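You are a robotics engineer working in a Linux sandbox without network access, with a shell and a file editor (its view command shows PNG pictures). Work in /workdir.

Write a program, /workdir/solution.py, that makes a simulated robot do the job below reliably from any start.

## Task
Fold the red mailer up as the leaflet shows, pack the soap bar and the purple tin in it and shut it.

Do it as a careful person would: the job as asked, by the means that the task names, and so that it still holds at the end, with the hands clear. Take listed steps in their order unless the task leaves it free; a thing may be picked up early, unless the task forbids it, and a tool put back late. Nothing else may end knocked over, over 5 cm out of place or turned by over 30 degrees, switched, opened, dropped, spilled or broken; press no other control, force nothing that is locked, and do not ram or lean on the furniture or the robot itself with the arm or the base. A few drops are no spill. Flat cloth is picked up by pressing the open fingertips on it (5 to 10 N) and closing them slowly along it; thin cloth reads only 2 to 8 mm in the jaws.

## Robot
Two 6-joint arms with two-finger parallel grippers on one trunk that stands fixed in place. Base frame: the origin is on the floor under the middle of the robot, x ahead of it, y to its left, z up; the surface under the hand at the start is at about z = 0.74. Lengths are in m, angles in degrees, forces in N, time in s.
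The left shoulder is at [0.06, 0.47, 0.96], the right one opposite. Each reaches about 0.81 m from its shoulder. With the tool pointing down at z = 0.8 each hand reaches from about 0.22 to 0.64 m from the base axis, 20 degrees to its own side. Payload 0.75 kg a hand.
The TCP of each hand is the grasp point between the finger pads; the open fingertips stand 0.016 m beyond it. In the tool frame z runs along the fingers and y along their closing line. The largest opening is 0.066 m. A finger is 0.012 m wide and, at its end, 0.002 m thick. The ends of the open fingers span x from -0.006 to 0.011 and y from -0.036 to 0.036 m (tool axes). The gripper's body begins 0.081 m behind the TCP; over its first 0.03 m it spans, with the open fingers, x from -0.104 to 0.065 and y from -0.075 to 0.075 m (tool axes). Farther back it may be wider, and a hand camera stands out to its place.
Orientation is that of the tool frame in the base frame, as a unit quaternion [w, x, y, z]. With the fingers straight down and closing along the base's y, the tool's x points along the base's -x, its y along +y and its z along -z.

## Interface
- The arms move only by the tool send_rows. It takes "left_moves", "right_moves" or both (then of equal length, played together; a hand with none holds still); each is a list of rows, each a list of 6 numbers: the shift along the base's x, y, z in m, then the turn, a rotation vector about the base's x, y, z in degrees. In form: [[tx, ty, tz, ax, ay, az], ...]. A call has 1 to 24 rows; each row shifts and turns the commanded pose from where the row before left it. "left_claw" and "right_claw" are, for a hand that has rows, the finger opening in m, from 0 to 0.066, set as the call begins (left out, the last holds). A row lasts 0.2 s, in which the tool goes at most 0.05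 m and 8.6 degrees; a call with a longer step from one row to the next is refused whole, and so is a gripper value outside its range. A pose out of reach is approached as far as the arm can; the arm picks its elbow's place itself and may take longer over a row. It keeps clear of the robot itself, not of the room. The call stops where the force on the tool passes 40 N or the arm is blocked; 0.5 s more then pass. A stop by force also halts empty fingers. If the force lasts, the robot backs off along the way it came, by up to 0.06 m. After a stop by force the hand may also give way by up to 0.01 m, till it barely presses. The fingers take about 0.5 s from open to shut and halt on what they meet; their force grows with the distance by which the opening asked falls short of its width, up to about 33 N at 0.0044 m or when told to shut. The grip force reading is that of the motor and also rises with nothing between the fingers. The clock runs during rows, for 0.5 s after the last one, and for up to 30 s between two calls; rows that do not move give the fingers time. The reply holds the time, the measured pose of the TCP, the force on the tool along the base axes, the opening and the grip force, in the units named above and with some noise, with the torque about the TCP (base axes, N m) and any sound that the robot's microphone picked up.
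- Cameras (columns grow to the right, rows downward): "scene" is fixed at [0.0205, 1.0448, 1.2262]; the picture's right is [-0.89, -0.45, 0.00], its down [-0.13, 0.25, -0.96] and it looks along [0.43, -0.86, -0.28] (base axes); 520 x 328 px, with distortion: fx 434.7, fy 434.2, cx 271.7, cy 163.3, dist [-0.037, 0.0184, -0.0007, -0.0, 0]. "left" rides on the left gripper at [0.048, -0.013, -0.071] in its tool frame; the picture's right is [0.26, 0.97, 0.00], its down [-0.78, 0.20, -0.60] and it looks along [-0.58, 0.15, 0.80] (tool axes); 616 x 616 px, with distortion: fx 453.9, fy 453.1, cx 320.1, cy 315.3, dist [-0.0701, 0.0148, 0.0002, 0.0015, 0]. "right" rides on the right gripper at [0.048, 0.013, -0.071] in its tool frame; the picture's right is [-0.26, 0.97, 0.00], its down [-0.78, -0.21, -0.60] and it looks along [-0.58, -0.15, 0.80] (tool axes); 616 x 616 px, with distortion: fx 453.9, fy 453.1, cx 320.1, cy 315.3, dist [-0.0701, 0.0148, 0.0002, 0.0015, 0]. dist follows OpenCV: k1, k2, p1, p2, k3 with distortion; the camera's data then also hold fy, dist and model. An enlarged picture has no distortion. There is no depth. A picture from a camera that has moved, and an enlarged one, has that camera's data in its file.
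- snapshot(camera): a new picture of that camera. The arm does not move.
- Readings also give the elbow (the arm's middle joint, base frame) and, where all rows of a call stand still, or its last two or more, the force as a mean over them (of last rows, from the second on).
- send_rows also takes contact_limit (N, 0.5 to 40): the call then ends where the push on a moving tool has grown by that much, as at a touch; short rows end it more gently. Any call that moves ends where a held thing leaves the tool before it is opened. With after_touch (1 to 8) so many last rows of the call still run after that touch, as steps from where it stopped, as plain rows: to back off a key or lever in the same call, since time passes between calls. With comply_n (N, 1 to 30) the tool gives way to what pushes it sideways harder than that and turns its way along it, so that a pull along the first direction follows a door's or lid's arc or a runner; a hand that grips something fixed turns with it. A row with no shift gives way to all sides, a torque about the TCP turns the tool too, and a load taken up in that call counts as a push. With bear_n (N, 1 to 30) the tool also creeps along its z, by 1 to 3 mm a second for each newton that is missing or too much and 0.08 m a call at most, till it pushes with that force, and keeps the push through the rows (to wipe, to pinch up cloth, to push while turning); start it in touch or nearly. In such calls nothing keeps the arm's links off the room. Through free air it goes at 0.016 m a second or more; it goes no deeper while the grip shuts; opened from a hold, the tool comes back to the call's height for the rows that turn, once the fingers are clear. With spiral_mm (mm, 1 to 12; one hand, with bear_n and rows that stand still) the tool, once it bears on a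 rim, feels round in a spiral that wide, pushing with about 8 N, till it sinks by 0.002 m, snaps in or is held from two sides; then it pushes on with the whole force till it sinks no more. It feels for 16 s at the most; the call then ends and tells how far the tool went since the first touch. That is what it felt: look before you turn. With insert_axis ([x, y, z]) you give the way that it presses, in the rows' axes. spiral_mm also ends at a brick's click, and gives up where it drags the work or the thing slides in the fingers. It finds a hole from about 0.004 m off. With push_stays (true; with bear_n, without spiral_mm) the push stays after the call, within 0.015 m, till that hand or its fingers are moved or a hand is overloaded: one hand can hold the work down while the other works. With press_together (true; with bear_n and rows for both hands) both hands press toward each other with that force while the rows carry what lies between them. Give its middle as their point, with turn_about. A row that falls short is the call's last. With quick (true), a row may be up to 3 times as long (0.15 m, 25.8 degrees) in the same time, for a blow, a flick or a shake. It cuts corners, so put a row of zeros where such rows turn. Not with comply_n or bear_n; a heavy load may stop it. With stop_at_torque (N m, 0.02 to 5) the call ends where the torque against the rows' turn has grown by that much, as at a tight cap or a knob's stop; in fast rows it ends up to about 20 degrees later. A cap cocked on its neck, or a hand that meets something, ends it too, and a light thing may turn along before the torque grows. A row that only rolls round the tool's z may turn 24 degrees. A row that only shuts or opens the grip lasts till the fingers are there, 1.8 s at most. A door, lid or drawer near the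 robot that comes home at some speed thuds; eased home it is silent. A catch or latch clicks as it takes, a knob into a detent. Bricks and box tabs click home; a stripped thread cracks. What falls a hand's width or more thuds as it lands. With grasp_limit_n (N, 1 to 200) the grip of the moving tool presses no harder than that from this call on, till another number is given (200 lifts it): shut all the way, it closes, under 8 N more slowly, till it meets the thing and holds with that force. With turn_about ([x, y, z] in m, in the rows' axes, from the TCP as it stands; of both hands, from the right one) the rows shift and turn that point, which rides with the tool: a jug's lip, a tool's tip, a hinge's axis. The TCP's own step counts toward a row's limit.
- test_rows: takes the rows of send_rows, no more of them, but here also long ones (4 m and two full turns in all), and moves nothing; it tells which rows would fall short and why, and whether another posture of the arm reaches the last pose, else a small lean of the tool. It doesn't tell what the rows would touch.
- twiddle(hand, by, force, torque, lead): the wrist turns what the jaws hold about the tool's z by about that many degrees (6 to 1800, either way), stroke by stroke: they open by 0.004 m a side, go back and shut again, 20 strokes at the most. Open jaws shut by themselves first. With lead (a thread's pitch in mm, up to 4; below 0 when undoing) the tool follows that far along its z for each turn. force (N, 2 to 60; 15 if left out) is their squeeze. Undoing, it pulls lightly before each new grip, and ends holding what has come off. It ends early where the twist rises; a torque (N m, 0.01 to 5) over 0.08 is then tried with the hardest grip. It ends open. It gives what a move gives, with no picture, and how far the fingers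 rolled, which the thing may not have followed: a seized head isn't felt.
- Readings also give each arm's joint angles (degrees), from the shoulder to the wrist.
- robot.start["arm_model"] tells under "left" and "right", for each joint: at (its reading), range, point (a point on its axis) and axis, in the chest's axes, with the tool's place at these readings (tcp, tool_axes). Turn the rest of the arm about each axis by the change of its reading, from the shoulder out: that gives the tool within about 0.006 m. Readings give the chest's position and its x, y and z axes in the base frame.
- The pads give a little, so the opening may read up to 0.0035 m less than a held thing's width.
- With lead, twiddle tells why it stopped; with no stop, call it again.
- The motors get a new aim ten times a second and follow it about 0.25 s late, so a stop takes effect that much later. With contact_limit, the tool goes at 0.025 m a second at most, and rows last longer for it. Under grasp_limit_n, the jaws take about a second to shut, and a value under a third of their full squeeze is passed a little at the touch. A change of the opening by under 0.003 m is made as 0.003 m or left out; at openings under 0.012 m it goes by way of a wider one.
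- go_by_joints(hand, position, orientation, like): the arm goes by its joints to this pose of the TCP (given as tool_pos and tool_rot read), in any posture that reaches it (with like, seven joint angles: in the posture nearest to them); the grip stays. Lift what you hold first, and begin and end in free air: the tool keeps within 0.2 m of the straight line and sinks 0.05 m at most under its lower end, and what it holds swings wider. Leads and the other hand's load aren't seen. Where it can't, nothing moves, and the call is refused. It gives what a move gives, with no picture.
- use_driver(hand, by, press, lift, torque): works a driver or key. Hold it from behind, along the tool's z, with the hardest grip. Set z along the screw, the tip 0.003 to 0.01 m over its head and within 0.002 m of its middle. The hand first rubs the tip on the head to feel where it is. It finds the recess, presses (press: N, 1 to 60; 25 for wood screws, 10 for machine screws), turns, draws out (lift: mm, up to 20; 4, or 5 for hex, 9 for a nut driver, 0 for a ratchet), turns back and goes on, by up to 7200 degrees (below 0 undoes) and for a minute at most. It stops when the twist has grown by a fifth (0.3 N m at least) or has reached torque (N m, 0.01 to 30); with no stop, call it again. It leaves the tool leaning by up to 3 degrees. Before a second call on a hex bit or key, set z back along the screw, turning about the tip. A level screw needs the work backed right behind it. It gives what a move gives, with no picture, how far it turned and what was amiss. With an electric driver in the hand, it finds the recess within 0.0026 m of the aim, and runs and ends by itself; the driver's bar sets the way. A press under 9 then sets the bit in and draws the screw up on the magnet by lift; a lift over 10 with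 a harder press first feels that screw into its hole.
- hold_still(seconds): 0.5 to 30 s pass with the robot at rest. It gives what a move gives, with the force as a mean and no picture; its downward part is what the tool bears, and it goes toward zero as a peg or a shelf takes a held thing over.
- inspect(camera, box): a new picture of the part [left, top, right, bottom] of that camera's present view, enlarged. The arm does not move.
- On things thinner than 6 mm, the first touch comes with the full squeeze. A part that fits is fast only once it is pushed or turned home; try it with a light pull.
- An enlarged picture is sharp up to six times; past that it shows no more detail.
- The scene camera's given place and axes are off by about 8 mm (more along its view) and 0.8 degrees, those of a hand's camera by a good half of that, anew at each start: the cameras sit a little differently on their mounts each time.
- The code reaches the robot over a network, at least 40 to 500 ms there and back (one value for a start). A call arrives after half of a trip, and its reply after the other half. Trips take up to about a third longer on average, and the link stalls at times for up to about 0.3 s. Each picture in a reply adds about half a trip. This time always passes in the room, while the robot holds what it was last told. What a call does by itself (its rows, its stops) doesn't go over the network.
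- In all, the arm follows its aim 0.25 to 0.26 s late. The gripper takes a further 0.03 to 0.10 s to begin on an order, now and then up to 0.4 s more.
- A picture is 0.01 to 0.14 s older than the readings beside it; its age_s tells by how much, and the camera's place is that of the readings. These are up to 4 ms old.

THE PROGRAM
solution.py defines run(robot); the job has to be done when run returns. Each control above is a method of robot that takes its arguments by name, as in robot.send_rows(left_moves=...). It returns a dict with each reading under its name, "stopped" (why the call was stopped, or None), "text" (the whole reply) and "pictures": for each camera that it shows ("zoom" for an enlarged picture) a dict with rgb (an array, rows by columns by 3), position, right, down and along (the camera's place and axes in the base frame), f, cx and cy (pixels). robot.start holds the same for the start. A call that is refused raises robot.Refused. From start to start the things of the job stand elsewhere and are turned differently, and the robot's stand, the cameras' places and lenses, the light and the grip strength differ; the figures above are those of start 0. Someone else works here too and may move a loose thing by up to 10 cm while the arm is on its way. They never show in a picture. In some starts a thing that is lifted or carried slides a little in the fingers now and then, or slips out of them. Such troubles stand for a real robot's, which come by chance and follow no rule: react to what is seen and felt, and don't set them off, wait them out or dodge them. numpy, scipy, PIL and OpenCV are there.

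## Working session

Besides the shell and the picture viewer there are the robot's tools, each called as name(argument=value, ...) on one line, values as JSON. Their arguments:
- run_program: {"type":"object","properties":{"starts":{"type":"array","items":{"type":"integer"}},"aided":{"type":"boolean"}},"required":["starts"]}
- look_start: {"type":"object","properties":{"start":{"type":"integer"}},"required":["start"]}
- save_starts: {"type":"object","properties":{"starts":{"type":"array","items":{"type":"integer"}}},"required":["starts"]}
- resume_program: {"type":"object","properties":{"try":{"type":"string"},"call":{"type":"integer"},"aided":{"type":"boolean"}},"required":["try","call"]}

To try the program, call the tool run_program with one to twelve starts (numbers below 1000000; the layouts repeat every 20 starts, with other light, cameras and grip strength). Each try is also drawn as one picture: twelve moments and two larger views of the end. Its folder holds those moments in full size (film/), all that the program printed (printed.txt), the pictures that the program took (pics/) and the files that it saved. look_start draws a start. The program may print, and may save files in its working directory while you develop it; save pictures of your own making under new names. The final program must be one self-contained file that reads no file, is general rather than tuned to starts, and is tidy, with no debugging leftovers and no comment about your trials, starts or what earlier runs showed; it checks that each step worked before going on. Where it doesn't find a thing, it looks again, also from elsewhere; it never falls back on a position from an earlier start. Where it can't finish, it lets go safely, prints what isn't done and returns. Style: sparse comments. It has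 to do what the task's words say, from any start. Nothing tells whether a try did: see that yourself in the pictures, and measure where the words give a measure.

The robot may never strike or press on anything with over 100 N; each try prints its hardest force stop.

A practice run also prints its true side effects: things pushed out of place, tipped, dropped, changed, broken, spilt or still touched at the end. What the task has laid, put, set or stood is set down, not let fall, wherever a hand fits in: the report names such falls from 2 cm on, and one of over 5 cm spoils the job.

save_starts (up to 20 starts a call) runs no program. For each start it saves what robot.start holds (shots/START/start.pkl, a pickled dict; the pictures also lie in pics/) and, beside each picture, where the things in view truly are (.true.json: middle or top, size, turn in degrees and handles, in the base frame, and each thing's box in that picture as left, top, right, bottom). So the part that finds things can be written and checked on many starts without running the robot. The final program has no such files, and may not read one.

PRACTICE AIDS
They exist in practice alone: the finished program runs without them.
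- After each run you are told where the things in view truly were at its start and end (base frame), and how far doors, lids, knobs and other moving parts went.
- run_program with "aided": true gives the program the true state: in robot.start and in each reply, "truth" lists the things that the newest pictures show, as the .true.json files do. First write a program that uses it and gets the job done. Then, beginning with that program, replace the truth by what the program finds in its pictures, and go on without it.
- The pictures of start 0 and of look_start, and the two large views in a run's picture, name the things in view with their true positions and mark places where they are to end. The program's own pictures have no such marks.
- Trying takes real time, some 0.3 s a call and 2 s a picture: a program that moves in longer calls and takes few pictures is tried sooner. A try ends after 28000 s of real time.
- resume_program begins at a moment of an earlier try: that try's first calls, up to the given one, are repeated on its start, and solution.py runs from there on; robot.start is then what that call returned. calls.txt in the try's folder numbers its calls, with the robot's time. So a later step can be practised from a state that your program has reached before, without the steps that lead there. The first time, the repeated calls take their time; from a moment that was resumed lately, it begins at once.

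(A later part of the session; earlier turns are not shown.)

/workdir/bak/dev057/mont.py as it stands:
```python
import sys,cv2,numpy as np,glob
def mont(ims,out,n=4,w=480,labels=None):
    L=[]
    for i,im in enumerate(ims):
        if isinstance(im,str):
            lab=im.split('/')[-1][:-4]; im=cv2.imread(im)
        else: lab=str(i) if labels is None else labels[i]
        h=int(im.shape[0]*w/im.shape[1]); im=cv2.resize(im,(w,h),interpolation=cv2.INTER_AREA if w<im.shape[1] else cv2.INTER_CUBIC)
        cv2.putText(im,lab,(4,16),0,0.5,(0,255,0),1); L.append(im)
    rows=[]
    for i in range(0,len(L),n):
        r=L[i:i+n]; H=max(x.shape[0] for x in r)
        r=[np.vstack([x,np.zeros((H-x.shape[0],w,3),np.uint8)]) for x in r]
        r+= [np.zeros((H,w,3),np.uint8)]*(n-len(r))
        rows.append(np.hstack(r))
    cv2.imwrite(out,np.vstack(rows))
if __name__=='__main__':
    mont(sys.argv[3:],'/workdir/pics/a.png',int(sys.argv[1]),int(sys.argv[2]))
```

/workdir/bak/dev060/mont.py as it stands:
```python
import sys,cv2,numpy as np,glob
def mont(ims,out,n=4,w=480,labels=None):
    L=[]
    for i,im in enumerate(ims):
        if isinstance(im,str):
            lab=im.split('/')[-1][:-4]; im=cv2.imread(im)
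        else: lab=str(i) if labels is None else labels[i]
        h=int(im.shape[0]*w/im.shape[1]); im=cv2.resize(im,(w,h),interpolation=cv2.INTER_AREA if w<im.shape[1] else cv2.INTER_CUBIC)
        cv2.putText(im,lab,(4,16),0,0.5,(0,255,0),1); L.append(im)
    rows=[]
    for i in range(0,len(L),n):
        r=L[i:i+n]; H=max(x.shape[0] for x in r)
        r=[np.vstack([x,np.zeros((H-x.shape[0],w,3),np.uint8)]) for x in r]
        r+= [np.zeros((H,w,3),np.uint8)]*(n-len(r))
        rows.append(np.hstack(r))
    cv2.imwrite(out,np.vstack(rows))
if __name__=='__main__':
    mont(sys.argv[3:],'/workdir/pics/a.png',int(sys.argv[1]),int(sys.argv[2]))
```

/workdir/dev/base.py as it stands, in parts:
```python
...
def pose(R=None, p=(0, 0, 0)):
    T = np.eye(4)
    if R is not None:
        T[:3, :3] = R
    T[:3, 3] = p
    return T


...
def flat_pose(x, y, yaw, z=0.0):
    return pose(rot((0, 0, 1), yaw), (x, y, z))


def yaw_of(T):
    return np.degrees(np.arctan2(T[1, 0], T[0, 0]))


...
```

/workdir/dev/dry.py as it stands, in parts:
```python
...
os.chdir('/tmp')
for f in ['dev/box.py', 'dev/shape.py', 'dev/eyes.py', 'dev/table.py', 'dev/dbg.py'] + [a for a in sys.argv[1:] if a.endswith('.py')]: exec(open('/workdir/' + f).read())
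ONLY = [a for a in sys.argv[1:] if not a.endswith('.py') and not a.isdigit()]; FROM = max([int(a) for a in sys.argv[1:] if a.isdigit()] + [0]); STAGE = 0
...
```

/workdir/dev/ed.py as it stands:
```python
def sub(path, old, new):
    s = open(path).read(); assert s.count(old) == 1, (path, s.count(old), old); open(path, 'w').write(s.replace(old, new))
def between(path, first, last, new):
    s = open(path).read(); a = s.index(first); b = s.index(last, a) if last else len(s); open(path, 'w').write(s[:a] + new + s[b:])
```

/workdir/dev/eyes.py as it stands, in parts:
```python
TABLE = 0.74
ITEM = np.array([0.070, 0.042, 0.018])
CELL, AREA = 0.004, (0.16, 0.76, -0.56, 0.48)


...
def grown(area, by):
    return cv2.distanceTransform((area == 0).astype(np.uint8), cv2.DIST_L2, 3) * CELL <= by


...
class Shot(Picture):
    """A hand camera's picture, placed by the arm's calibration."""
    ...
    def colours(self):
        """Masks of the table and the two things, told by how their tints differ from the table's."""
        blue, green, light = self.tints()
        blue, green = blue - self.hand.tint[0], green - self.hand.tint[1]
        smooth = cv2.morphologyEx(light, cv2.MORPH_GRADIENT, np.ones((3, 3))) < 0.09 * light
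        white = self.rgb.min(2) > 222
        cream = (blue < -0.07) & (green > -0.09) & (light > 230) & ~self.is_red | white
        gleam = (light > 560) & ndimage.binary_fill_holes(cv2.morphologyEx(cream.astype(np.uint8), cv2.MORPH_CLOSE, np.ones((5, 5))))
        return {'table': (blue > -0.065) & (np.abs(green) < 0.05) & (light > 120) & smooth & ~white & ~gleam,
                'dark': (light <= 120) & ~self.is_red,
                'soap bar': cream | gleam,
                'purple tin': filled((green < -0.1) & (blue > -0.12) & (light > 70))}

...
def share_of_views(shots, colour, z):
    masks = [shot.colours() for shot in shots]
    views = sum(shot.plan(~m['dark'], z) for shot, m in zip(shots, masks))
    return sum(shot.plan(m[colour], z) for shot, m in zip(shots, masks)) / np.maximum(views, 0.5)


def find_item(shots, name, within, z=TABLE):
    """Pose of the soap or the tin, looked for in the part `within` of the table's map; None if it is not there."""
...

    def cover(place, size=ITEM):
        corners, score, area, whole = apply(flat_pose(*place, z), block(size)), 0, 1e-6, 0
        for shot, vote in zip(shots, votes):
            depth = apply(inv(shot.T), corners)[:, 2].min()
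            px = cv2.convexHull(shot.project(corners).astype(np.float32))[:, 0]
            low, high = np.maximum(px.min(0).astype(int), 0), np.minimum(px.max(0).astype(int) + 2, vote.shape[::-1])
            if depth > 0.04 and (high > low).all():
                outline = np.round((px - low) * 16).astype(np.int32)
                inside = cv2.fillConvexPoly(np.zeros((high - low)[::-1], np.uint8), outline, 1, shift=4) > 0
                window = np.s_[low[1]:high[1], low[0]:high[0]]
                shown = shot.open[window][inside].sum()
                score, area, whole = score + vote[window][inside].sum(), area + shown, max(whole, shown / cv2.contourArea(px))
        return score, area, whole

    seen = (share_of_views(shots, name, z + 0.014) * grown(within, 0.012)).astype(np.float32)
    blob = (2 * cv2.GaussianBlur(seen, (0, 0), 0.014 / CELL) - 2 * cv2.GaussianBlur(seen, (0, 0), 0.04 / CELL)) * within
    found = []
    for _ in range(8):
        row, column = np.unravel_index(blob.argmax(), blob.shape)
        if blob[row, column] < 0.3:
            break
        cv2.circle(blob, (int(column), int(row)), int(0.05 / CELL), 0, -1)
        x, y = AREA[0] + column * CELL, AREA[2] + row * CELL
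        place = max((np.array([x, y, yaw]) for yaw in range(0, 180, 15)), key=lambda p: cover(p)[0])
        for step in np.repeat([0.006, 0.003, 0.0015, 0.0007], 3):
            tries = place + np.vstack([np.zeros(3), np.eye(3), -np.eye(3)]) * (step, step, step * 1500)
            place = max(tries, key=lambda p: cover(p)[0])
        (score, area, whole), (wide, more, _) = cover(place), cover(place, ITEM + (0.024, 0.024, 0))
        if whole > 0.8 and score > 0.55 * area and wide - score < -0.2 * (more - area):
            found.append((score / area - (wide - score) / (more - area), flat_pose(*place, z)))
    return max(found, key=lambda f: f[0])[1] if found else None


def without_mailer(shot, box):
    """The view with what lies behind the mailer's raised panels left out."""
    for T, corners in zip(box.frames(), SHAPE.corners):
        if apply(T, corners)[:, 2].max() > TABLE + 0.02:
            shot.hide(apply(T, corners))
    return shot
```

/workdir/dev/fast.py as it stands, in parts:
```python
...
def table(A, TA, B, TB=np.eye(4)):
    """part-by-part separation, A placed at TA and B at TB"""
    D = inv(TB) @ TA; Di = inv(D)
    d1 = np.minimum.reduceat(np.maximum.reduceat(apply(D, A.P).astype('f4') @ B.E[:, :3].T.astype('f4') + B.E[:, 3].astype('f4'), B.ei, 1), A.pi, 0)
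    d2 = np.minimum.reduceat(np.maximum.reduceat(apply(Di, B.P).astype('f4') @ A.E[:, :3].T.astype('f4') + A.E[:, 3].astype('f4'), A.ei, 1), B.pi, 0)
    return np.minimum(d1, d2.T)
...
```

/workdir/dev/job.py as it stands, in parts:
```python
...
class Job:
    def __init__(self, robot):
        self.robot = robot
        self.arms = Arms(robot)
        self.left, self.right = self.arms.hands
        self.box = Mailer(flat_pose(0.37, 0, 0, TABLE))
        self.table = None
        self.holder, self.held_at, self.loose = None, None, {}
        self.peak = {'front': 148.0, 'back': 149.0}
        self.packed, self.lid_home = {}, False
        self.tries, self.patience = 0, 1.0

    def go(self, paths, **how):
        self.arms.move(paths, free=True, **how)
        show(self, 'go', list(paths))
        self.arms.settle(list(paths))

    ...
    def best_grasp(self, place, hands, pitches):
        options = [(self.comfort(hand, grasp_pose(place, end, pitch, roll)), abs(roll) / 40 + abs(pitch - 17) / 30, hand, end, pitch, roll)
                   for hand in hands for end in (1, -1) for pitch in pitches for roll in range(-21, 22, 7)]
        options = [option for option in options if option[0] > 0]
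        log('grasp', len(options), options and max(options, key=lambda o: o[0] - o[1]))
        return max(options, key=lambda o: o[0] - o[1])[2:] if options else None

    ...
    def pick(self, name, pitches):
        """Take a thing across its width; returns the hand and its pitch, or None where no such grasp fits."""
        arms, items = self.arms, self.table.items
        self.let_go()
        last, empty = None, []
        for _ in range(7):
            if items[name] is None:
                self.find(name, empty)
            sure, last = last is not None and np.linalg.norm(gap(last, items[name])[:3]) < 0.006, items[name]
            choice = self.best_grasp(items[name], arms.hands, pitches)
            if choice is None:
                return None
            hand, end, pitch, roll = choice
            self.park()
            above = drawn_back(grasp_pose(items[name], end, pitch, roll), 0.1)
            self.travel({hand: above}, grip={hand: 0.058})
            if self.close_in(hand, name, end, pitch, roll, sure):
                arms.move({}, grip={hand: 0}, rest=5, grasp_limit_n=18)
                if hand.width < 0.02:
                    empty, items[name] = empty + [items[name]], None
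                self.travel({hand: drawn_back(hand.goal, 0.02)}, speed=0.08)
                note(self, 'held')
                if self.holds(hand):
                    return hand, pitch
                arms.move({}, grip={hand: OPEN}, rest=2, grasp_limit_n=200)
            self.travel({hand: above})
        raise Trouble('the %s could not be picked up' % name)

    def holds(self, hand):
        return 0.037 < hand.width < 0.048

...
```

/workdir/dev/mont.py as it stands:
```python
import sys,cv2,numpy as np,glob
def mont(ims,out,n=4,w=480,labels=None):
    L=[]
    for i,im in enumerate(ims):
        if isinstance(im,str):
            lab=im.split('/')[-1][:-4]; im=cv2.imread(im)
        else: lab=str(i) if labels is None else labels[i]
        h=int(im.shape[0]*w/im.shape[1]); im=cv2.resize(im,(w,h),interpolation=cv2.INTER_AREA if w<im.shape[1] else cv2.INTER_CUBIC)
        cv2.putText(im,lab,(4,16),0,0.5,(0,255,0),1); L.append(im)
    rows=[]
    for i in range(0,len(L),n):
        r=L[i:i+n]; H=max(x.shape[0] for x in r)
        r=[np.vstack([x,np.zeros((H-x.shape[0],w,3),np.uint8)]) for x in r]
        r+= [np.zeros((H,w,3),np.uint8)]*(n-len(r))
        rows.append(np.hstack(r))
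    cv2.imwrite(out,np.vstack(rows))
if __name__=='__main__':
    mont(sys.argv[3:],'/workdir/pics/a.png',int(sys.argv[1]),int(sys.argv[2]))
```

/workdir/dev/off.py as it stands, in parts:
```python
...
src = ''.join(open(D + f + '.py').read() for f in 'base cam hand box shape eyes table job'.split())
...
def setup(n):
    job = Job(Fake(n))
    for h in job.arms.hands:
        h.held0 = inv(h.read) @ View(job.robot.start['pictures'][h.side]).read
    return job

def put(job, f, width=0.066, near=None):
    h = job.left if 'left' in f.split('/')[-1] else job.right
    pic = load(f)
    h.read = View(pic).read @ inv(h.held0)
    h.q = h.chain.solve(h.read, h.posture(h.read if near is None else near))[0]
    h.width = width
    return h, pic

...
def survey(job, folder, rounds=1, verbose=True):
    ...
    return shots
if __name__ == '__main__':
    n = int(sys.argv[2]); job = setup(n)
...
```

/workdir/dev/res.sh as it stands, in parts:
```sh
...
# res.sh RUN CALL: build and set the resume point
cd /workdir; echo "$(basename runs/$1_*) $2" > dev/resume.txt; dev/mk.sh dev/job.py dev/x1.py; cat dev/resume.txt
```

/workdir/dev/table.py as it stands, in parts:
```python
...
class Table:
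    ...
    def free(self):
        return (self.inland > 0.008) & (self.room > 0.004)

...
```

View /workdir/pics/a.png

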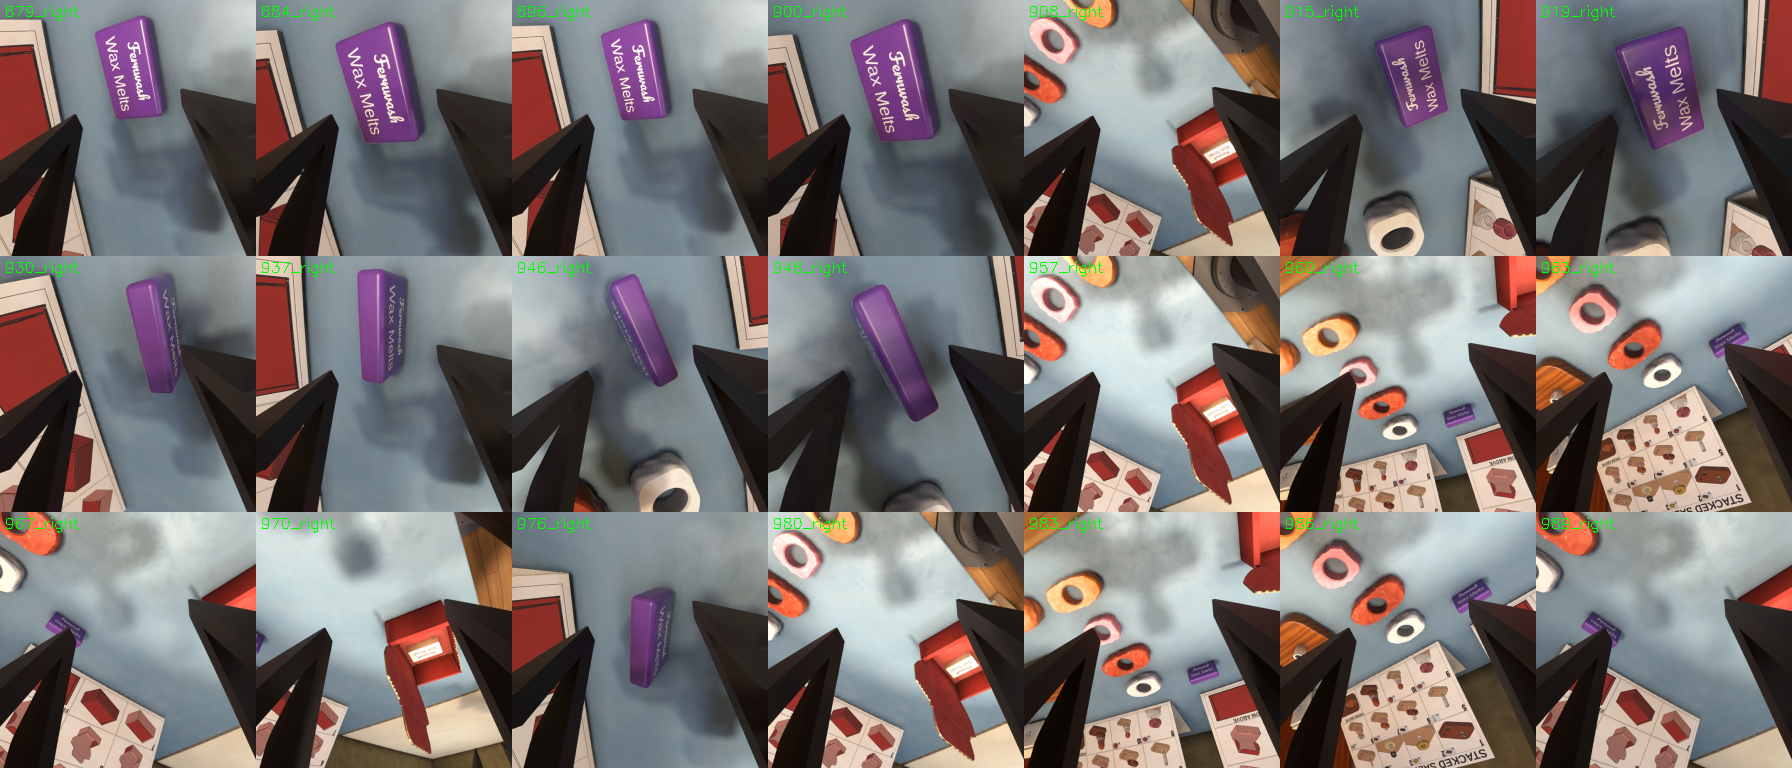

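```bash
cd /workdir && python3 - <<'EOF'
import sys; sys.path.insert(0,'dev')
from ed import *
E='dev/eyes.py'; J='dev/job.py'
sub(E,"ITEM = np.array([0.070, 0.042, 0.018])\n","ITEM = np.array([0.070, 0.042, 0.018])\nON_EDGE = ITEM[[0, 2, 1]]\n")
sub(E,"def cover(place, size=ITEM):","def cover(place, size):")
between(E,"    seen = (share_of_views(shots, name, z + 0.014)","def without_mailer",'''    def fit(x, y, size):
        place = max((np.array([x, y, yaw]) for yaw in range(0, 180, 15)), key=lambda p: cover(p, size)[0])
        for step in np.repeat([0.006, 0.003, 0.0015, 0.0007], 3):
            tries = place + np.vstack([np.zeros(3), np.eye(3), -np.eye(3)]) * (step, step, step * 1500)
            place = max(tries, key=lambda p: cover(p, size)[0])
        (score, area, whole), (wide, more, _) = cover(place, size), cover(place, size + (0.024, 0.024, 0))
        fill, clear = score / area, (score - wide) / max(more - area, 1)
        return (fill + clear if whole > 0.8 and fill > 0.55 and clear > 0.2 else 0), fill, flat_pose(*place, z)

    seen = (share_of_views(shots, name, z + 0.014) * grown(within, 0.012)).astype(np.float32)
    blob = (2 * cv2.GaussianBlur(seen, (0, 0), 0.014 / CELL) - 2 * cv2.GaussianBlur(seen, (0, 0), 0.04 / CELL)) * within
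    found = [(0, 0, None)]
    for _ in range(8):
        row, column = np.unravel_index(blob.argmax(), blob.shape)
        if blob[row, column] < 0.3 or max(f[0] for f in found) > 1.55:
            break
        cv2.circle(blob, (int(column), int(row)), int(0.05 / CELL), 0, -1)
        x, y = AREA[0] + column * CELL, AREA[2] + row * CELL
        flat, upright = fit(x, y, ITEM), fit(x, y, ON_EDGE)
        found.append(upright if upright[0] > max(flat[0] + 0.15, 1.4) else flat)
    return max(found, key=lambda f: f[0])[2]


''')
s=open(E).read()
s=s.replace("clear > 0.2 else 0), fill, flat_pose","clear > 0.2 else 0), flat_pose").replace("found = [(0, 0, None)]","found = [(0, None)]").replace("key=lambda f: f[0])[2]\n","key=lambda f: f[0])[1]\n")
open(E,'w').write(s)
sub(J,"for roll in range(-21, 22, 7)]","for roll in range(-self.steepest, self.steepest + 1, 7)]")
sub(J,"        self.tries, self.patience = 0, 1.0\n\n    def go(","        self.tries, self.patience, self.steepest = 0, 1.0, 14\n\n    def go(")
sub(J,"""                if hand.width < 0.02:
                    empty, items[name] = empty + [items[name]], None
""","""                if hand.width < 0.012 and abs(roll) > 7:
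                    self.steepest, items[name] = 7, None
                elif hand.width < 0.012:
                    empty, items[name] = empty + [items[name]], None
""")
sub(J,"        return 0.037 < hand.width < 0.048","        return 0.037 < hand.width < 0.048 or 0.0145 < hand.width < 0.022")
sub(J,"        self.tries, self.patience = 0, 1.0\n        self.left.strength","        self.tries, self.patience, self.steepest = 0, 1.0, 14\n        self.left.strength")
EOF
cat > /tmp/s4.py <<'EOF'
import sys; sys.argv=['x']
C=[]
exec(open('/workdir/dev/off.py').read().split("if __name__")[0].replace("exec('\\n'.join","src=src.replace(\"        found.append(upright\",\"        C.append('%.2f(%.3f %.3f %d)/%.2f(%.3f %.3f %d)'%(flat[0],*flat[1][:2,3],yaw_of(flat[1]),upright[0],*upright[1][:2,3],yaw_of(upright[1])))\\n        found.append(upright\")\nexec('\\n'.join"))
job=setup(101); shots=survey(job,'/workdir/runs/061_start101',1,False); print(C)
for n in (579,584,801,804,915,919,930,937,946,948,960,963,967,976,983,986,998,1000):
    h,pic=put(job,'/workdir/runs/061_start101/pics/%d_right.png'%n,0.058)
    s=Shot(pic,h); T=h.pose(); del C[:]
    p=find_item([s],'purple tin',job.table.free())
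    print(n,C,None if p is None else (p[:2,3].round(3),round(yaw_of(p))))
EOF
python3 /tmp/s4.py; cat /tmp/f2.py
```

```text
['1.62(0.656 0.269 114)/1.17(0.646 0.264 115)', '1.69(0.624 -0.212 114)/1.20(0.614 -0.213 112)']
579 ['1.82(0.625 -0.211 115)/1.55(0.618 -0.214 114)'] (array([ 0.625, -0.211]), 115)
584 ['1.80(0.626 -0.211 115)/1.58(0.616 -0.213 114)'] (array([ 0.626, -0.211]), 115)
801 ['1.86(0.658 -0.199 103)/1.39(0.653 -0.198 92)'] (array([ 0.658, -0.199]), 104)
804 ['1.86(0.659 -0.199 105)/1.34(0.653 -0.198 92)'] (array([ 0.659, -0.199]), 105)
915 ['1.86(0.653 -0.219 101)/1.40(0.648 -0.218 89)'] (array([ 0.653, -0.219]), 102)
919 ['1.86(0.653 -0.219 100)/1.32(0.650 -0.218 92)'] (array([ 0.653, -0.219]), 101)
930 ['1.38(0.630 -0.217 117)/1.83(0.625 -0.222 99)'] (array([ 0.625, -0.222]), 99)
937 ['1.44(0.634 -0.222 88)/1.79(0.625 -0.222 97)'] (array([ 0.624, -0.222]), 98)
946 ['0.00(0.631 -0.225 118)/1.77(0.625 -0.225 100)'] (array([ 0.625, -0.225]), 101)
948 ['0.00(0.631 -0.224 119)/1.76(0.626 -0.224 101)'] (array([ 0.626, -0.224]), 102)
960 ['1.72(0.636 -0.231 92)/1.80(0.621 -0.229 92)'] (array([ 0.636, -0.231]), 92)
963 ['0.00(0.645 -0.212 0)/0.00(0.641 -0.201 17)'] None
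967 ['0.00(0.641 -0.240 29)/0.00(0.649 -0.255 0)'] None
976 ['0.00(0.632 -0.219 73)/1.81(0.625 -0.228 89)'] (array([ 0.625, -0.228]), 89)
983 ['1.72(0.636 -0.230 91)/1.80(0.621 -0.229 92)'] (array([ 0.636, -0.23 ]), 91)
986 ['0.00(0.644 -0.213 1)/0.00(0.640 -0.204 24)'] None
998 ['0.00(0.631 -0.221 75)/1.79(0.625 -0.228 88)'] (array([ 0.625, -0.228]), 89)
1000 ['0.00(0.633 -0.214 78)/1.78(0.625 -0.229 89)'] (array([ 0.624, -0.229]), 89)
exec(open('/workdir/dev/v9.py').read())
import multiprocessing as mp
def one(folder):
    out=[]
    K = kept(folder)
    cks=sorted(glob.glob('/workdir/runs/%s/ck*.pkl'%folder), key=lambda p:int(p.split('ck')[-1][:-4]))
    if not cks: return out
    class U(pickle.Unpickler):
        def find_class(self, m, n):
            return globals()[n] if n in globals() and 'numpy' not in m else super().find_class(m,n)
    tb=Table.__new__(Table); tb.__dict__.update(U(open(cks[0],'rb')).load()[3]['table'])
    for r in K[12::4]:
        if len(r['shots'])!=2 or r['G'] is None: continue
        T={t['name']:t for t in r['truth']}
        box=Mailer(r['place']); box.angle=r['angle']
        for name in ITEMS:
            t=T.get(name)
            if t is None: continue
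            t=r['G']@flat_pose(t['centre'][0],t['centre'][1],t['yaw'],t['centre'][2]-.009)
            P=find_item([without_mailer(m(),box) for m in r["shots"]],name,tb.free())
            d=None if P is None else np.linalg.norm((P-t)[:2,3])*1000
            out.append((folder,r['n'],name,d,None if P is None else P[:2,3],t[:2,3]))
    return out
if __name__=='__main__':
    F=sorted(x.split('/')[-1] for x in glob.glob('/workdir/runs/057_*'))
    with mp.Pool(4) as p: R=sum(p.map(one,F),[])
    print(len(R), 'none', sum(r[3] is None for r in R), 'ok', sum(r[3] is not None and r[3]<12 for r in R))
    for r in R:
        if r[3] is not None and r[3]>=12: print(r[:3], '%.0f'%r[3], sv(r[4],3), sv(r[5],3))
```

```bash
cd /workdir; time python3 /tmp/f2.py; cat dev/v9.py
```

```text
136 none 58 ok 75
('057_start25', 725, 'soap bar') 230 (0.455 -0.168) (0.387 0.052)
('057_start35', 141, 'soap bar') 13 (0.572 0.279) (0.566 0.268)
('057_start49', 862, 'soap bar') 14 (0.343 0.023) (0.355 0.015)
exec(open('/workdir/dev/v0.py').read())
def tape(folder):
    f = open('/workdir/runs/%s/tape.pkl' % folder, 'rb'); out = [('start', pickle.load(f))]
    while True:
        try: out.append(pickle.load(f))
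        except EOFError: return out
def kept(folder):
    """list of look records, with the shots rebuilt"""
    tp = tape(folder); f = open('/workdir/runs/%s/shots.pkl' % folder, 'rb'); out = []
    class H: pass
    while True:
        try: r = pickle.load(f)
        except EOFError: return out
        for i, s in enumerate(r['shots']):
            def make(s=s, pic=tp[s['call']][1]['pictures'][s['side']]):
                shot = Shot.__new__(Shot); Picture.__init__(shot, pic); shot.T = s['T'].copy()
                shot.open = np.unpackbits(s['open'])[:shot.open.size].reshape(shot.open.shape).astype(np.float32); shot.vote *= shot.open
                shot.hand = H(); shot.hand.tint = s['tint']; shot.hand.side = s['side']; return shot
            r['shots'][i] = make
        out.append(r)
real	0m19.907s
user	0m31.896s
sys	0m2.769s
```

```bash
cd /workdir && cat runs/061_start114/printed.txt | cut -c1-200; wc -l runs/061_start114/calls.txt; sed -n '330,$p' runs/061_start114/calls.txt | awk '{printf "%s:%d%s ", $1,$2,substr($4,1,2)}' | cut -c1-5000; ls runs/061_start114/pics/*.png | sed 's/.*\///; s/.png//' | sort -n | tail -90 | tr '\n' ' '; ls runs/061_start114/film
```

```text
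Stopped: could not lock the left wall. Not done: lock the left wall, raise the right flap, stand the right wall, lock the right wall, pack the soap bar, pack the purple tin, crease the tuck flap, crea
749 runs/061_start114/calls.txt
330:575se 331:576se 332:580se 333:580sn 334:584se 335:586se 336:587se 337:588se 338:589se 339:590se 340:591se 341:593se 342:594se 343:595se 344:596se 345:605ho 346:606se 347:607se 348:609se 349:612se 350:613sn 351:615se 352:616se 353:620se 354:626se 355:628se 356:629sn 357:630se 358:631se 359:633se 360:634sn 361:636se 362:637se 363:638se 364:640se 365:641se 366:643ho 367:645se 368:646se 369:647se 370:649se 371:649sn 372:655se 373:658se 374:659se 375:660se 376:662se 377:664se 378:670ho 379:672se 380:674se 381:675se 382:677se 383:678se 384:684se 385:687se 386:687sn 387:687sn 388:694se 389:695se 390:695sn 391:697se 392:699se 393:700se 394:701sn 395:704se 396:705se 397:706se 398:708se 399:710se 400:712se 401:713se 402:714se 403:716se 404:718ho 405:720se 406:721se 407:722se 408:725se 409:726sn 410:730se 411:731se 412:732se 413:733se 414:735se 415:737se 416:738se 417:740se 418:741se 419:747ho 420:748se 421:749se 422:751se 423:754se 424:755sn 425:759se 426:760se 427:761se 428:762se 429:764se 430:765se 431:766se 432:767se 433:769se 434:770se 435:771se 436:773se 437:778se 438:780se 439:781se 440:783se 441:784se 442:785se 443:786se 444:788se 445:789se 446:790se 447:792se 448:793se 449:794se 450:797se 451:798se 452:800se 453:802se 454:804se 455:805se 456:808se 457:809sn 458:809sn 459:815se 460:817se 461:817sn 462:819se 463:820se 464:821se 465:822se 466:825se 467:826se 468:826sn 469:830se 470:831se 471:832se 472:833se 473:835se 474:836se 475:837se 476:838se 477:840se 478:841se 479:842se 480:844se 481:846se 482:847se 483:852se 484:854se 485:855se 486:856se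 487:857se 488:859se 489:860se 490:862se 491:863se 492:865se 493:867se 494:869se 495:870se 496:872se 497:874se 498:877se 499:877sn 500:878sn 501:880se 502:880sn 503:881sn 504:884se 505:885sn 506:885sn 507:889se 508:891se 509:891sn 510:892sn 511:895se 512:896sn 513:896sn 514:900se 515:906se 516:908se 517:908sn 518:909se 519:911se 520:912se 521:913se 522:915se 523:916se 524:917sn 525:920se 526:921se 527:923se 528:925se 529:926se 530:927se 531:928se 532:930se 533:931se 534:933se 535:935se 536:936se 537:942se 538:943se 539:944se 540:945se 541:946se 542:948se 543:949se 544:951se 545:952se 546:954se 547:956se 548:958se 549:959se 550:961se 551:962se 552:966se 553:966sn 554:966sn 555:971se 556:971sn 557:973se 558:974se 559:976se 560:977se 561:978se 562:982se 563:982sn 564:983sn 565:987se 566:987sn 567:989se 568:990se 569:992se 570:993se 571:995se 572:998se 573:998sn 574:999sn 575:1003se 576:1003sn 577:1005se 578:1007se 579:1007sn 580:1011se 581:1012se 582:1014se 583:1016se 584:1018se 585:1019se 586:1023se 587:1023sn 588:1024sn 589:1030se 590:1032se 591:1032sn 592:1034se 593:1035se 594:1036se 595:1038se 596:1040se 597:1040sn 598:1043se 599:1045se 600:1046se 601:1048se 602:1049se 603:1050se 604:1051se 605:1052se 606:1054se 607:1055se 608:1057se 609:1058se 610:1064se 611:1066se 612:1067se 613:1068se 614:1070se 615:1071se 616:1073se 617:1074se 618:1075se 619:1078se 620:1079se 621:1081se 622:1083se 623:1084se 624:1086se 625:1089se 626:1089sn 627:1090sn 628:1096se 629:1098se 630:1098sn 631:1100se 632:1101se 633:1102se 634:1103se 635:1105se 636:1107se 637:1107sn 638:1110se 639:1112se 640:1113se 641:1115se 642:1116se 643:1117se 644:1118se 645:1119se 646:1121se 647:1122se 648:1124se 649:1125se 650:1131se 651:1133se 652:1134se 653:1135se 654:1137se 655:1138se 656:1140se 657:1141se 658:1142se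 659:1145se 660:1146se 661:1148se 662:1150se 663:1151se 664:1153se 665:1156se 666:1156sn 667:1157sn 668:1163se 669:1165se 670:1165sn 671:1167se 672:1168se 673:1170se 674:1171se 675:1171sn 676:1175se 677:1176se 678:1177se 679:1178se 680:1179se 681:1181se 682:1182se 683:1184se 684:1185se 685:1186se 686:1187se 687:1189se 688:1190se 689:1192se 690:1193se 691:1199se 692:1201se 693:1202se 694:1203se 695:1205se 696:1206se 697:1208se 698:1209se 699:1210se 700:1213se 701:1214se 702:1216se 703:1218se 704:1219se 705:1221se 706:1224se 707:1224sn 708:1225sn 709:1231se 710:1233se 711:1233sn 712:1235se 713:1236se 714:1237se 715:1239se 716:1241se 717:1241sn 718:1244se 719:1246se 720:1247se 721:1248se 722:1250se 723:1251se 724:1252se 725:1253se 726:1254se 727:1255se 728:1257se 729:1259se 730:1264se 731:1266se 732:1267se 733:1268se 734:1269se 735:1271se 736:1272se 737:1274se 738:1275se 739:1277se 740:1279se 741:1281se 742:1282se 743:1284se 744:1285se 745:1289se 746:1289sn 747:1289sn 748:1291se 749:1293se 
087_right 092_left 094_left 103_left 104_right 106_right 110_right 121_left 122_right 124_right 128_right 148_right 179_left 180_right 182_left 183_right 186_right 191_right 212_left 213_right 215_right 223_right 246_left 247_right 251_right 257_right 284_left 285_right 287_right 293_right 310_right 331_right 336_left 340_left 359_left 377_left 395_left 401_right 405_right 417_right 433_left 434_right 437_left 441_left 457_left 472_left 507_left 508_right 511_left 518_left 550_left 551_right 553_left 554_right 556_left 557_right 561_left 562_right 564_left 565_right 569_left 576_left 606_left 607_right 609_right 616_left 617_right 619_right 627_left 628_right 630_right 633_right 641_left 642_right 645_left 651_left 681_left 682_right 685_left 693_left 722_left 723_right 727_left 732_left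 765_left 766_right 769_left 775_left 805_left 806_right 00_0s.png
01_42s.png
02_96s.png
03_143s.png
04_204s.png
05_321s.png
06_446s.png
07_684s.png
08_800s.png
09_942s.png
10_1163s.png
11_1293s.png
```

```bash
cd /workdir/runs/061_start114/pics && python3 /workdir/dev/mont.py 5 380 472_left.png 507_left.png 508_right.png 550_left.png 551_right.png 553_left.png 564_left.png 565_right.png 606_left.png 607_right.png 641_left.png 642_right.png 681_left.png 805_left.png 806_right.png
```

```text
(no output)
```

View /workdir/pics/a.png

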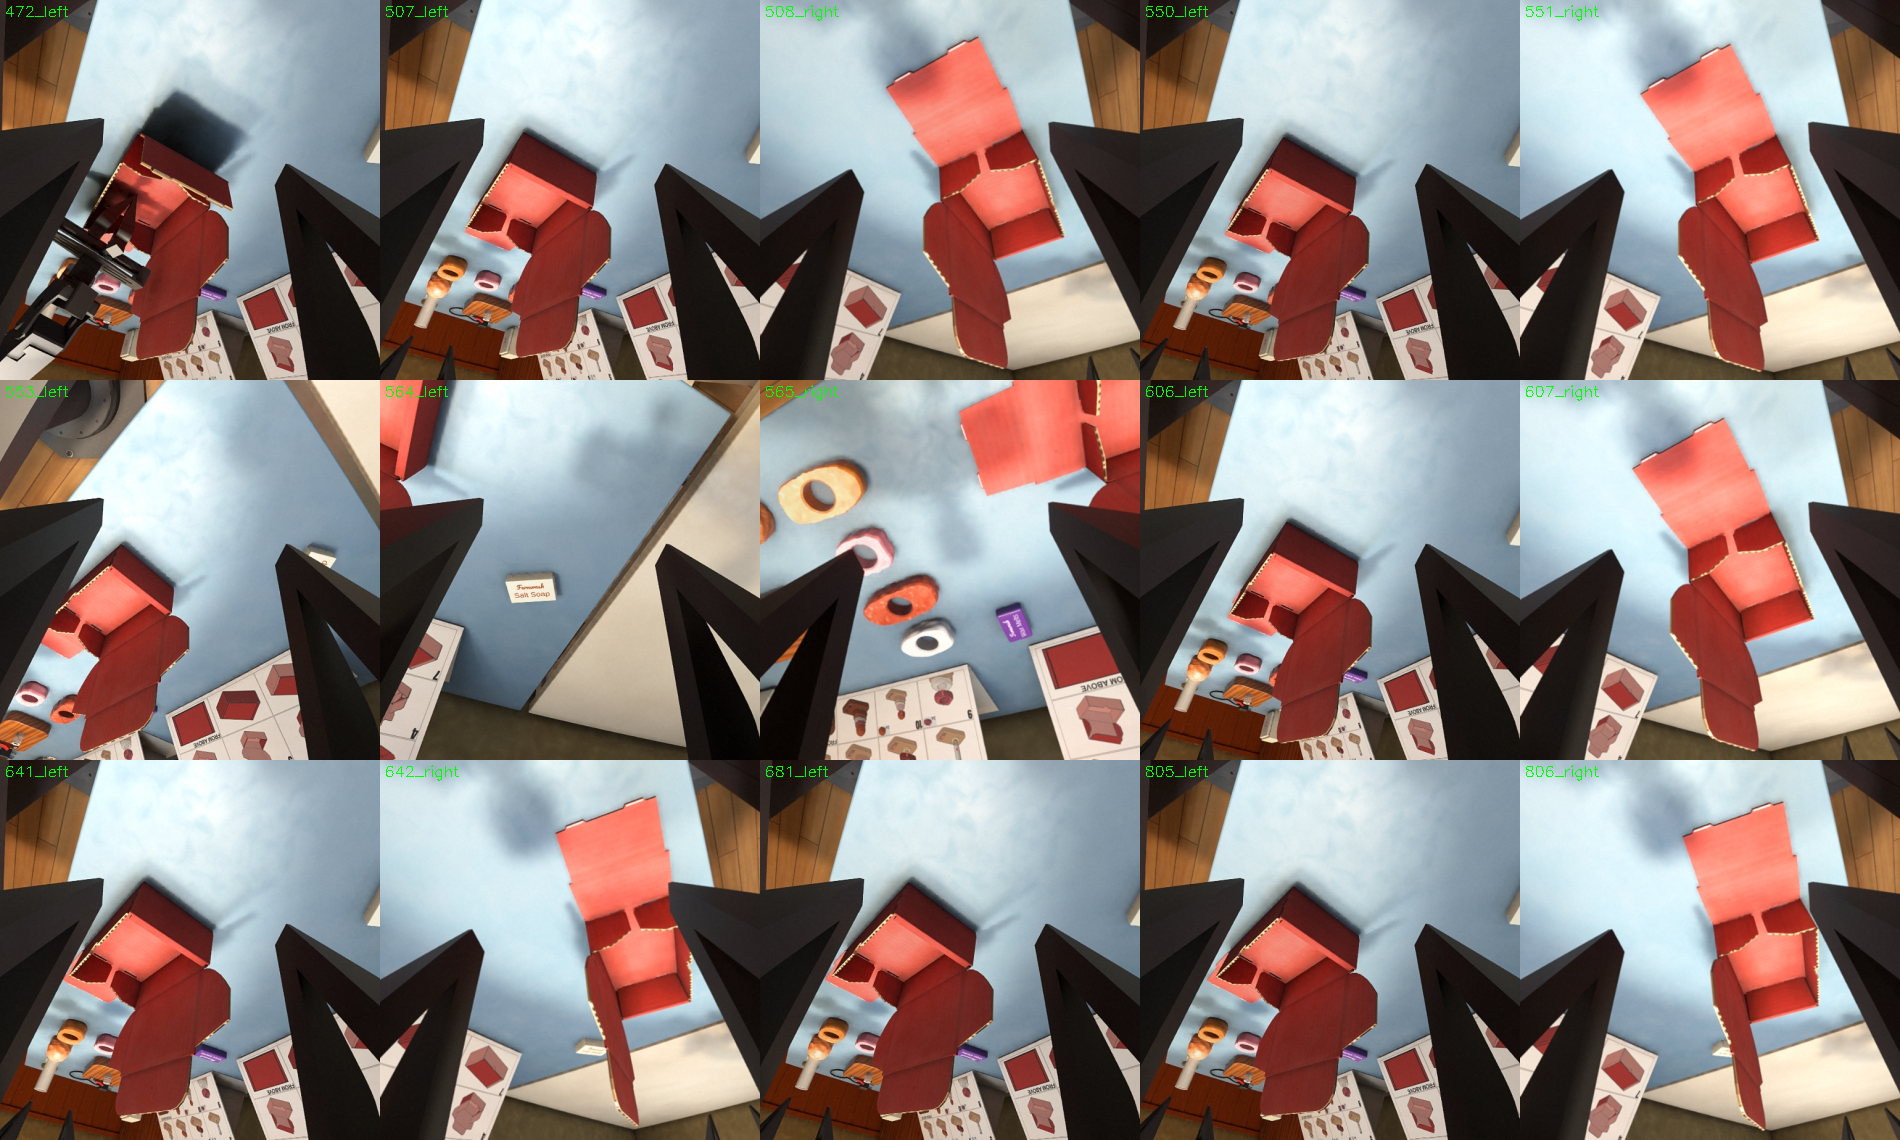

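```bash
cd /workdir && cp solution.py bak/before_probe.py && for f in runs/05[4-9]*/log.txt runs/060*/log.txt; do awk -v f=$f '/ease 3/ && !/click/ {p=1} p && /off/ {print substr(f,6,12), $0; p=0}' $f; done | sed 's/|.*box/ box/' | cut -c1-200 | tail -30; echo; for f in runs/05[6-9]*/log.txt runs/060*/log.txt; do grep -h "click" $f | awk '{print $2,$3}' ; done | sort | uniq -c; grep -h "click" runs/057_start24/log.txt | cut -c1-300
cat > solution.py <<'EOF'
def run(robot):
    print(robot.start['text'][-900:])
EOF
```

```text
055_start1/l 488: off  box (-18 -15) 0.8 tilt 21 rT=61 rI=100  
055_start1/l 537: off  box (-18 -15) 1.4 tilt 23 rO=88 rT=58 rI=99  
055_start1/l 585: off  box (-19 -15) 1.7 tilt 23 rT=56 rI=99  
055_start1/l 636: off  box (-19 -16) 1.8 tilt 23 rO=88 rT=56 rI=99  
055_start1/l 685: off  box (-21 -16) 1.5 tilt 23 lid=1 rO=88 rT=57 rI=100  
055_start1/l 732: off  box (-22 -16) 1.7 tilt 23 lid=1 rO=88 rT=57 rI=100  
055_start10/ 511: off  box (-21 -19) 0.9 tilt 20 rT=44 rI=113  
055_start10/ 561: off  box (-18 -12) 1.3 tilt 21 rT=47 rI=114  
055_start10/ 616: off  box (-20 -19) 1.2 tilt 23 lid=0 rO=88 rT=45 rI=110  
055_start10/ 669: off  box (-21 -20) 1.6 tilt 21 rO=88 rT=45 rI=110  
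055_start10/ 727: off  box (-21 -21) -0.4 tilt 20 lid=0 rO=88 rT=42 rI=109  
055_start10/ 780: off  box (-21 -19) 0.5 tilt 21 lid=1 rO=88 rT=45 rI=110  
055_start14/ 556: off  box (-15 -19) 2.6 tilt 22 rO=88 rT=42 rI=111  
055_start14/ 611: off  box (-17 -14) 0.3 tilt 20 rT=44 rI=119  
055_start14/ 662: off  box (-18 -10) 0.4 tilt 20 rT=46 rI=116  
055_start14/ 715: off  box (-17 -12) 1.3 tilt 21 rT=46 rI=116  
055_start14/ 771: off  box (-17 -17) 0.2 tilt 21 rT=43  
055_start18/ 557: off  box (-21 -13) 2.8 tilt 21 rT=46 rI=115  
055_start18/ 606: off  box (-17 -10) 1.6 tilt 22 rT=45 rI=116  
055_start18/ 655: off  box (-17 -11) 0.4 tilt 21 rT=45 rI=116  
055_start18/ 712: off  box (-16 -12) 0.8 tilt 21 rT=46 rI=116  
055_start18/ 764: off  box (-19 -19) 0.8 tilt 22 lid=1 rO=88 rT=42 rI=110  
055_start18/ 815: off  box (-21 -17) 2.5 tilt 23 lid=1 rO=88 rT=44 rI=112  
055_start5/l 451: off  box (4 1) -0.3   
055_start6/l 580: off  box (-13 -21) 2.4 tilt 22 lid=1 rFe=89 rBe=89 rO=88 rT=46 rI=110  
055_start6/l 634: off  box (-17 -21) 2.0 tilt 22 lid=1 rO=88 rT=46 rI=110  
055_start6/l 687: off  box (-17 -18) 2.7 tilt 22 lid=1 rO=88 rT=46 rI=109  
055_start6/l 741: off  box (-20 -20) -1.9 tilt 18 lid=1 rBe=89 rO=88 rT=44 rI=109  
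055_start6/l 845: off  box (-17 -19) 1.1 tilt 21 lid=1 rO=88 rT=46 rI=110  
057_start49/ 510: off  box (-15 -21) 1.7 tilt 21 rT=94 rI=60  

      2 ease 3
      1 ease 5
     30 ease 8
      2 pinch l
     10 pinch r
393: ease 8 l (-2.7 86.5 5.7) e(-2 2 -5) F(2 -3 13) w9 box (1 2) -0.1 B=88 lT=81 lI=99 ['heard: click, click'] 
474: ease 5 r (-1.0 -85.0 12.6) e(0 -0 5) F(-1 -1 23) w8 box (1 -0) 0.3 rT=80 rI=100 ['heard: click, click'] 
```

resume_program(try="061_start114", call=452)

```text
start 114: the program ran to its end; ended at 801 s after 0 calls; force stops 0; side effects: gift box left side is still touched; gift box left inner is still touched; picture: runs/064_start114/film.png
truly, at the start (base frame, m): red mailer middle [0.342, 0.035, 0.741], turned -70.0 degrees; soap bar middle [0.499, 0.251, 0.749], turned -148.0 degrees; red mailer inside top [0.346, 0.036, 0.743], turned -70.0 degrees; purple tin middle [0.513, -0.149, 0.749], turned 166.0 degrees; red mailer right front ear middle [0.305, -0.095, 0.741], turned to -0.0 degrees (shut 90.0, open 0.0); red mailer right wall top middle [0.394, -0.103, 0.741], turned to 0.0 degrees (shut 90.0, open 0.0); red mailer right outer wall middle [0.383, -0.074, 0.741], turned to -0.0 degrees (shut 90.0, open 0.0); red mailer right inner wall middle [0.404, -0.131, 0.741], turned to 0.0 degrees (shut 90.0, open 0.0); red mailer right back ear middle [0.455, -0.039, 0.741], turned to 0.0 degrees (shut 90.0, open 0.0); red mailer front wall middle [0.266, 0.006, 0.741], turned to 0.0 degrees (shut 90.0, open 0.0); red mailer back wall middle [0.419, 0.063, 0.741], turned to -0.0 degrees (shut 90.0, open 0.0); red mailer left back ear middle [0.38, 0.164, 0.741], turned to 0.0 degrees (shut 90.0, open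 0.0); red mailer left lid wing middle [0.46, 0.182, 0.741], turned to -0.0 degrees (shut 90.0, open 0.0); red mailer left inner wall middle [0.28, 0.201, 0.741], turned to 0.0 degrees (shut 90.0, open 0.0); red mailer left wall top middle [0.291, 0.172, 0.741], turned to 0.0 degrees (shut 90.0, open 0.0); red mailer right lid wing middle [0.528, 0.0, 0.741], turned to 0.0 degrees (shut 90.0, open 0.0)
truly, at the end (base frame, m): red mailer middle [0.372, -0.002, 0.741], turned -92.0 degrees; soap bar middle [0.55, 0.26, 0.749], turned 121.0 degrees; red mailer inside top [0.376, -0.002, 0.743], turned -92.0 degrees; purple tin middle [0.632, -0.241, 0.749], turned -179.0 degrees; red mailer left outer wall middle [0.375, 0.087, 0.769], turned to 90.0 degrees (shut 90.0, open 0.0); red mailer left inner wall middle [0.375, 0.08, 0.771], turned to 102.3 degrees (shut 90.0, open 0.0); red mailer left front ear middle [0.343, 0.085, 0.769], turned to 89.5 degrees (shut 90.0, open 0.0); red mailer left wall top middle [0.375, 0.083, 0.797], turned to 78.1 degrees (shut 90.0, open 0.0); red mailer left back ear middle [0.407, 0.082, 0.769], turned to 89.5 degrees (shut 90.0, open 0.0); red mailer front wall middle [0.316, 0.001, 0.769], turned to 86.0 degrees (shut 90.0, open 0.0); red mailer back wall middle [0.427, -0.004, 0.769], turned to 86.0 degrees (shut 90.0, open 0.0); red mailer left lid wing middle [0.437, 0.093, 0.85], turned to 0.1 degrees (shut 90.0, open 0.0); red mailer lid middle [0.433, -0.004, 0.849], turned to -0.4 degrees (shut 90.0, open 0.0); red mailer right front ear middle [0.336, -0.084, 0.769], turned to 94.0 degrees (shut 90.0, open 0.0); red mailer right back ear middle [0.4, -0.088, 0.769], turned to 90.1 degrees (shut 90.0, open 0.0); red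 mailer tuck flap middle [0.439, -0.004, 0.925], turned to 0.0 degrees (shut 90.0, open 0.0)
truly, parts that move: red mailer right front ear turns from 90 (shut) to 0 (open) degrees: -0 at the start, -18.3 to 158.7 on the way, 94 at the end; red mailer right wall top turns from 90 (shut) to 0 (open) degrees: 0 at the start, -0.1 to 0.5 on the way, 0.4 at the end; red mailer right outer wall turns from 90 (shut) to 0 (open) degrees: -0 at the start, -1.9 to 3.2 on the way, 0 at the end; red mailer right inner wall turns from 90 (shut) to 0 (open) degrees: 0 at the start, 0 to 0.3 on the way, 0.3 at the end; red mailer right back ear turns from 90 (shut) to 0 (open) degrees: 0 at the start, -27.8 to 152.8 on the way, 90.1 at the end; red mailer front wall turns from 90 (shut) to 0 (open) degrees: 0 at the start, 0 to 142.8 on the way, 86 at the end; red mailer back wall turns from 90 (shut) to 0 (open) degrees: -0 at the start, -0 to 148.2 on the way, 86 at the end; red mailer left back ear turns from 90 (shut) to 0 (open) degrees: 0 at the start, -27.8 to 152.5 on the way, 89.5 at the end
time: 800.4
left_tool_pos: [0.3814, 0.1037, 0.7653]
left_tool_rot: [0.181, 0.0, 0.983, 0.026]
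left_contact_force: [-6.3, 6.4, 26.3]
left_mean force: [-6.75, 6.67, 26.75]
left_wrist_torque: [0.18, 0.06, 0.0]
left_width: 0.0083
left_finger_force: 23.2
left_joint angles: [56.4, 38.6, 0.0, 94.6, -29.5, 41.3, 77.9]
left_elbow: [0.1889, 0.275, 1.1571]
right_tool_pos: [0.342, -0.246, 0.9461]
right_tool_rot: [0.082, -0.594, 0.795, 0.093]
right_contact_force: [-1.2, -1.0, -1.1]
right_mean force: [-1.05, -0.85, -0.49]
right_wrist_torque: [0.04, -0.02, -0.02]
right_width: 0.0659
right_finger_force: 0.0
right_joint angles: [32.2, -1.0, 0.0, 114.8, 13.4, 58.3, -47.6]
right_elbow: [0.1061, -0.441, 1.2612]
left joints allow a turn about the tool's z of: [250.0, -90.0]
chest position: [-0.0005, -0.0002, 0.9598]
chest axes: [[1.0, 0.0, 0.0004], [0.0, 1.0, 0.0], [-0.0004, 0.0, 1.0]]
```

```bash
cd /workdir && cp bak/before_probe.py solution.py; for f in runs/055_start{1,5,10,14}/log.txt runs/057_start49/log.txt; do awk -v f=$f '/ease 3/ && !/click/ {p=1} p && /LOOK/ {print substr(f,6,12), $0; p=0}' $f | head -3; done | cut -c1-260; echo; grep -n -B9 -A6 "^451: off" runs/055_start5/log.txt | cut -c1-200
```

```text
055_start1/l 491: LOOK 0.75 (0.355 0.010) -7.2 err (-1 -0) 0.4 rO=63/52 rT=47/42 rI=54/62
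055_start1/l 540: LOOK 0.79 (0.350 0.013) -7.5 err (-1 -1) -0.4 rO=61/52 rT=47/42 rI=53/67
055_start1/l 588: LOOK 0.78 (0.351 0.013) -8.7 err (-1 -0) -0.2 rO=62/52 rT=48/42 rI=53/68
055_start5/l 454: LOOK 0.80 (0.380 -0.000) -5.0 err (-3 -0) 0.1 lFe=99/90 lO=95/90 lT=48/76 lI=55/103
055_start10/ 514: LOOK 0.82 (0.343 -0.015) -7.4 err (-0 1) 0.2 rO=60/52 rT=47/33 rI=54/74
055_start10/ 564: LOOK 0.80 (0.346 -0.022) -0.8 err (0 2) 0.6 rO=67/52 rT=47/34 rI=54/74
055_start10/ 619: LOOK 0.84 (0.345 -0.009) -5.3 err (-0 1) 0.0 rO=60/52 rT=47/33 rI=54/74
055_start14/ 559: LOOK 0.78 (0.352 -0.033) -2.7 err (1 1) 0.8 rFe=97/89 rO=70/52 rT=48/32 rI=55/78
055_start14/ 614: LOOK 0.74 (0.346 -0.038) -2.6 err (0 1) 0.7 rFe=96/90 rO=74/52 rT=48/31 rI=55/78
055_start14/ 665: LOOK 0.75 (0.343 -0.035) -1.5 err (-0 1) 0.6 rFe=96/90 rO=74/52 rT=48/32 rI=55/79
057_start49/ 513: LOOK 0.78 (0.337 -0.024) -5.3 err (0 0) 0.4 rFe=94/89 rBe=93/89 rO=64/52 rT=47/58 rI=54/38

260-440: roll 6.0 l (-1.7 74.6 13.9) e(-1 -1 0) F(-2 3 3) w32 box (0 1) -0.4 lI=55  
261-441: pinch l (-0.3 78.4 14.2) e(1 -1 0) F(-2 3 1) w23 box (2 0) -0.6 lT=89 lI=75  
262-443: pinch l (-1.7 82.8 12.6) e(-1 1 -1) F(2 -3 -2) w16 box (0 1) -1.0 lO=89 lT=74 lI=99  
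263-444: pinch l (-1.9 84.3 12.8) e(-1 -0 -1) F(3 -4 -0) w12 box (1 1) -0.2 B=86 lT=71 lI=106  
264-445: pinch l (-2.2 86.0 12.8) e(-1 1 -1) F(3 -4 0) w8 box (0 2) -0.6 lT=69 lI=111  
265-446: ease 8 l (-1.5 86.3 12.0) e(-0 1 1) F(-2 2 21) w8 box (1 2) -0.3 lT=71 lI=109  
266-447: ease 5 l (-1.4 86.3 11.7) e(-0 1 4) F(-5 4 24) w8 box (1 2) -0.3 lT=72 lI=108  
267-448: ease 3 l (-1.3 86.0 11.2) e(-0 1 6) F(-9 7 27) w8 box (1 2) -0.3 lO=90 lT=75 lI=105  
268-450: open l (2.0 84.0 16.0) e(3 -1 4) F(0 -0 -1) w25 box (4 1) -0.3 lT=76 lI=103  
269:451: off | l (-19 85 80) e(0 0 -3) F(3 -4 -0) w25.4 box (4 1) -0.3   
270-454: LOOK 0.80 (0.380 -0.000) -5.0 err (-3 -0) 0.1 lFe=99/90 lO=95/90 lT=48/76 lI=55/103
271-454: STEP lock the left wall 1
272-457: glance 0.84 (0.379 -0.001) -5.1 err (-2 1) 0.6 
273-458: go | r (-9 -21 12) e(-0 1 -1) F(-2 -4 1) w0.0   
274-463: glance 0.82 (0.380 -0.001) -5.1 err (-3 1) 0.7 
275-465: go | l (-3 154 37) e(-2 0 1) F(-2 2 1) w36.3   
```

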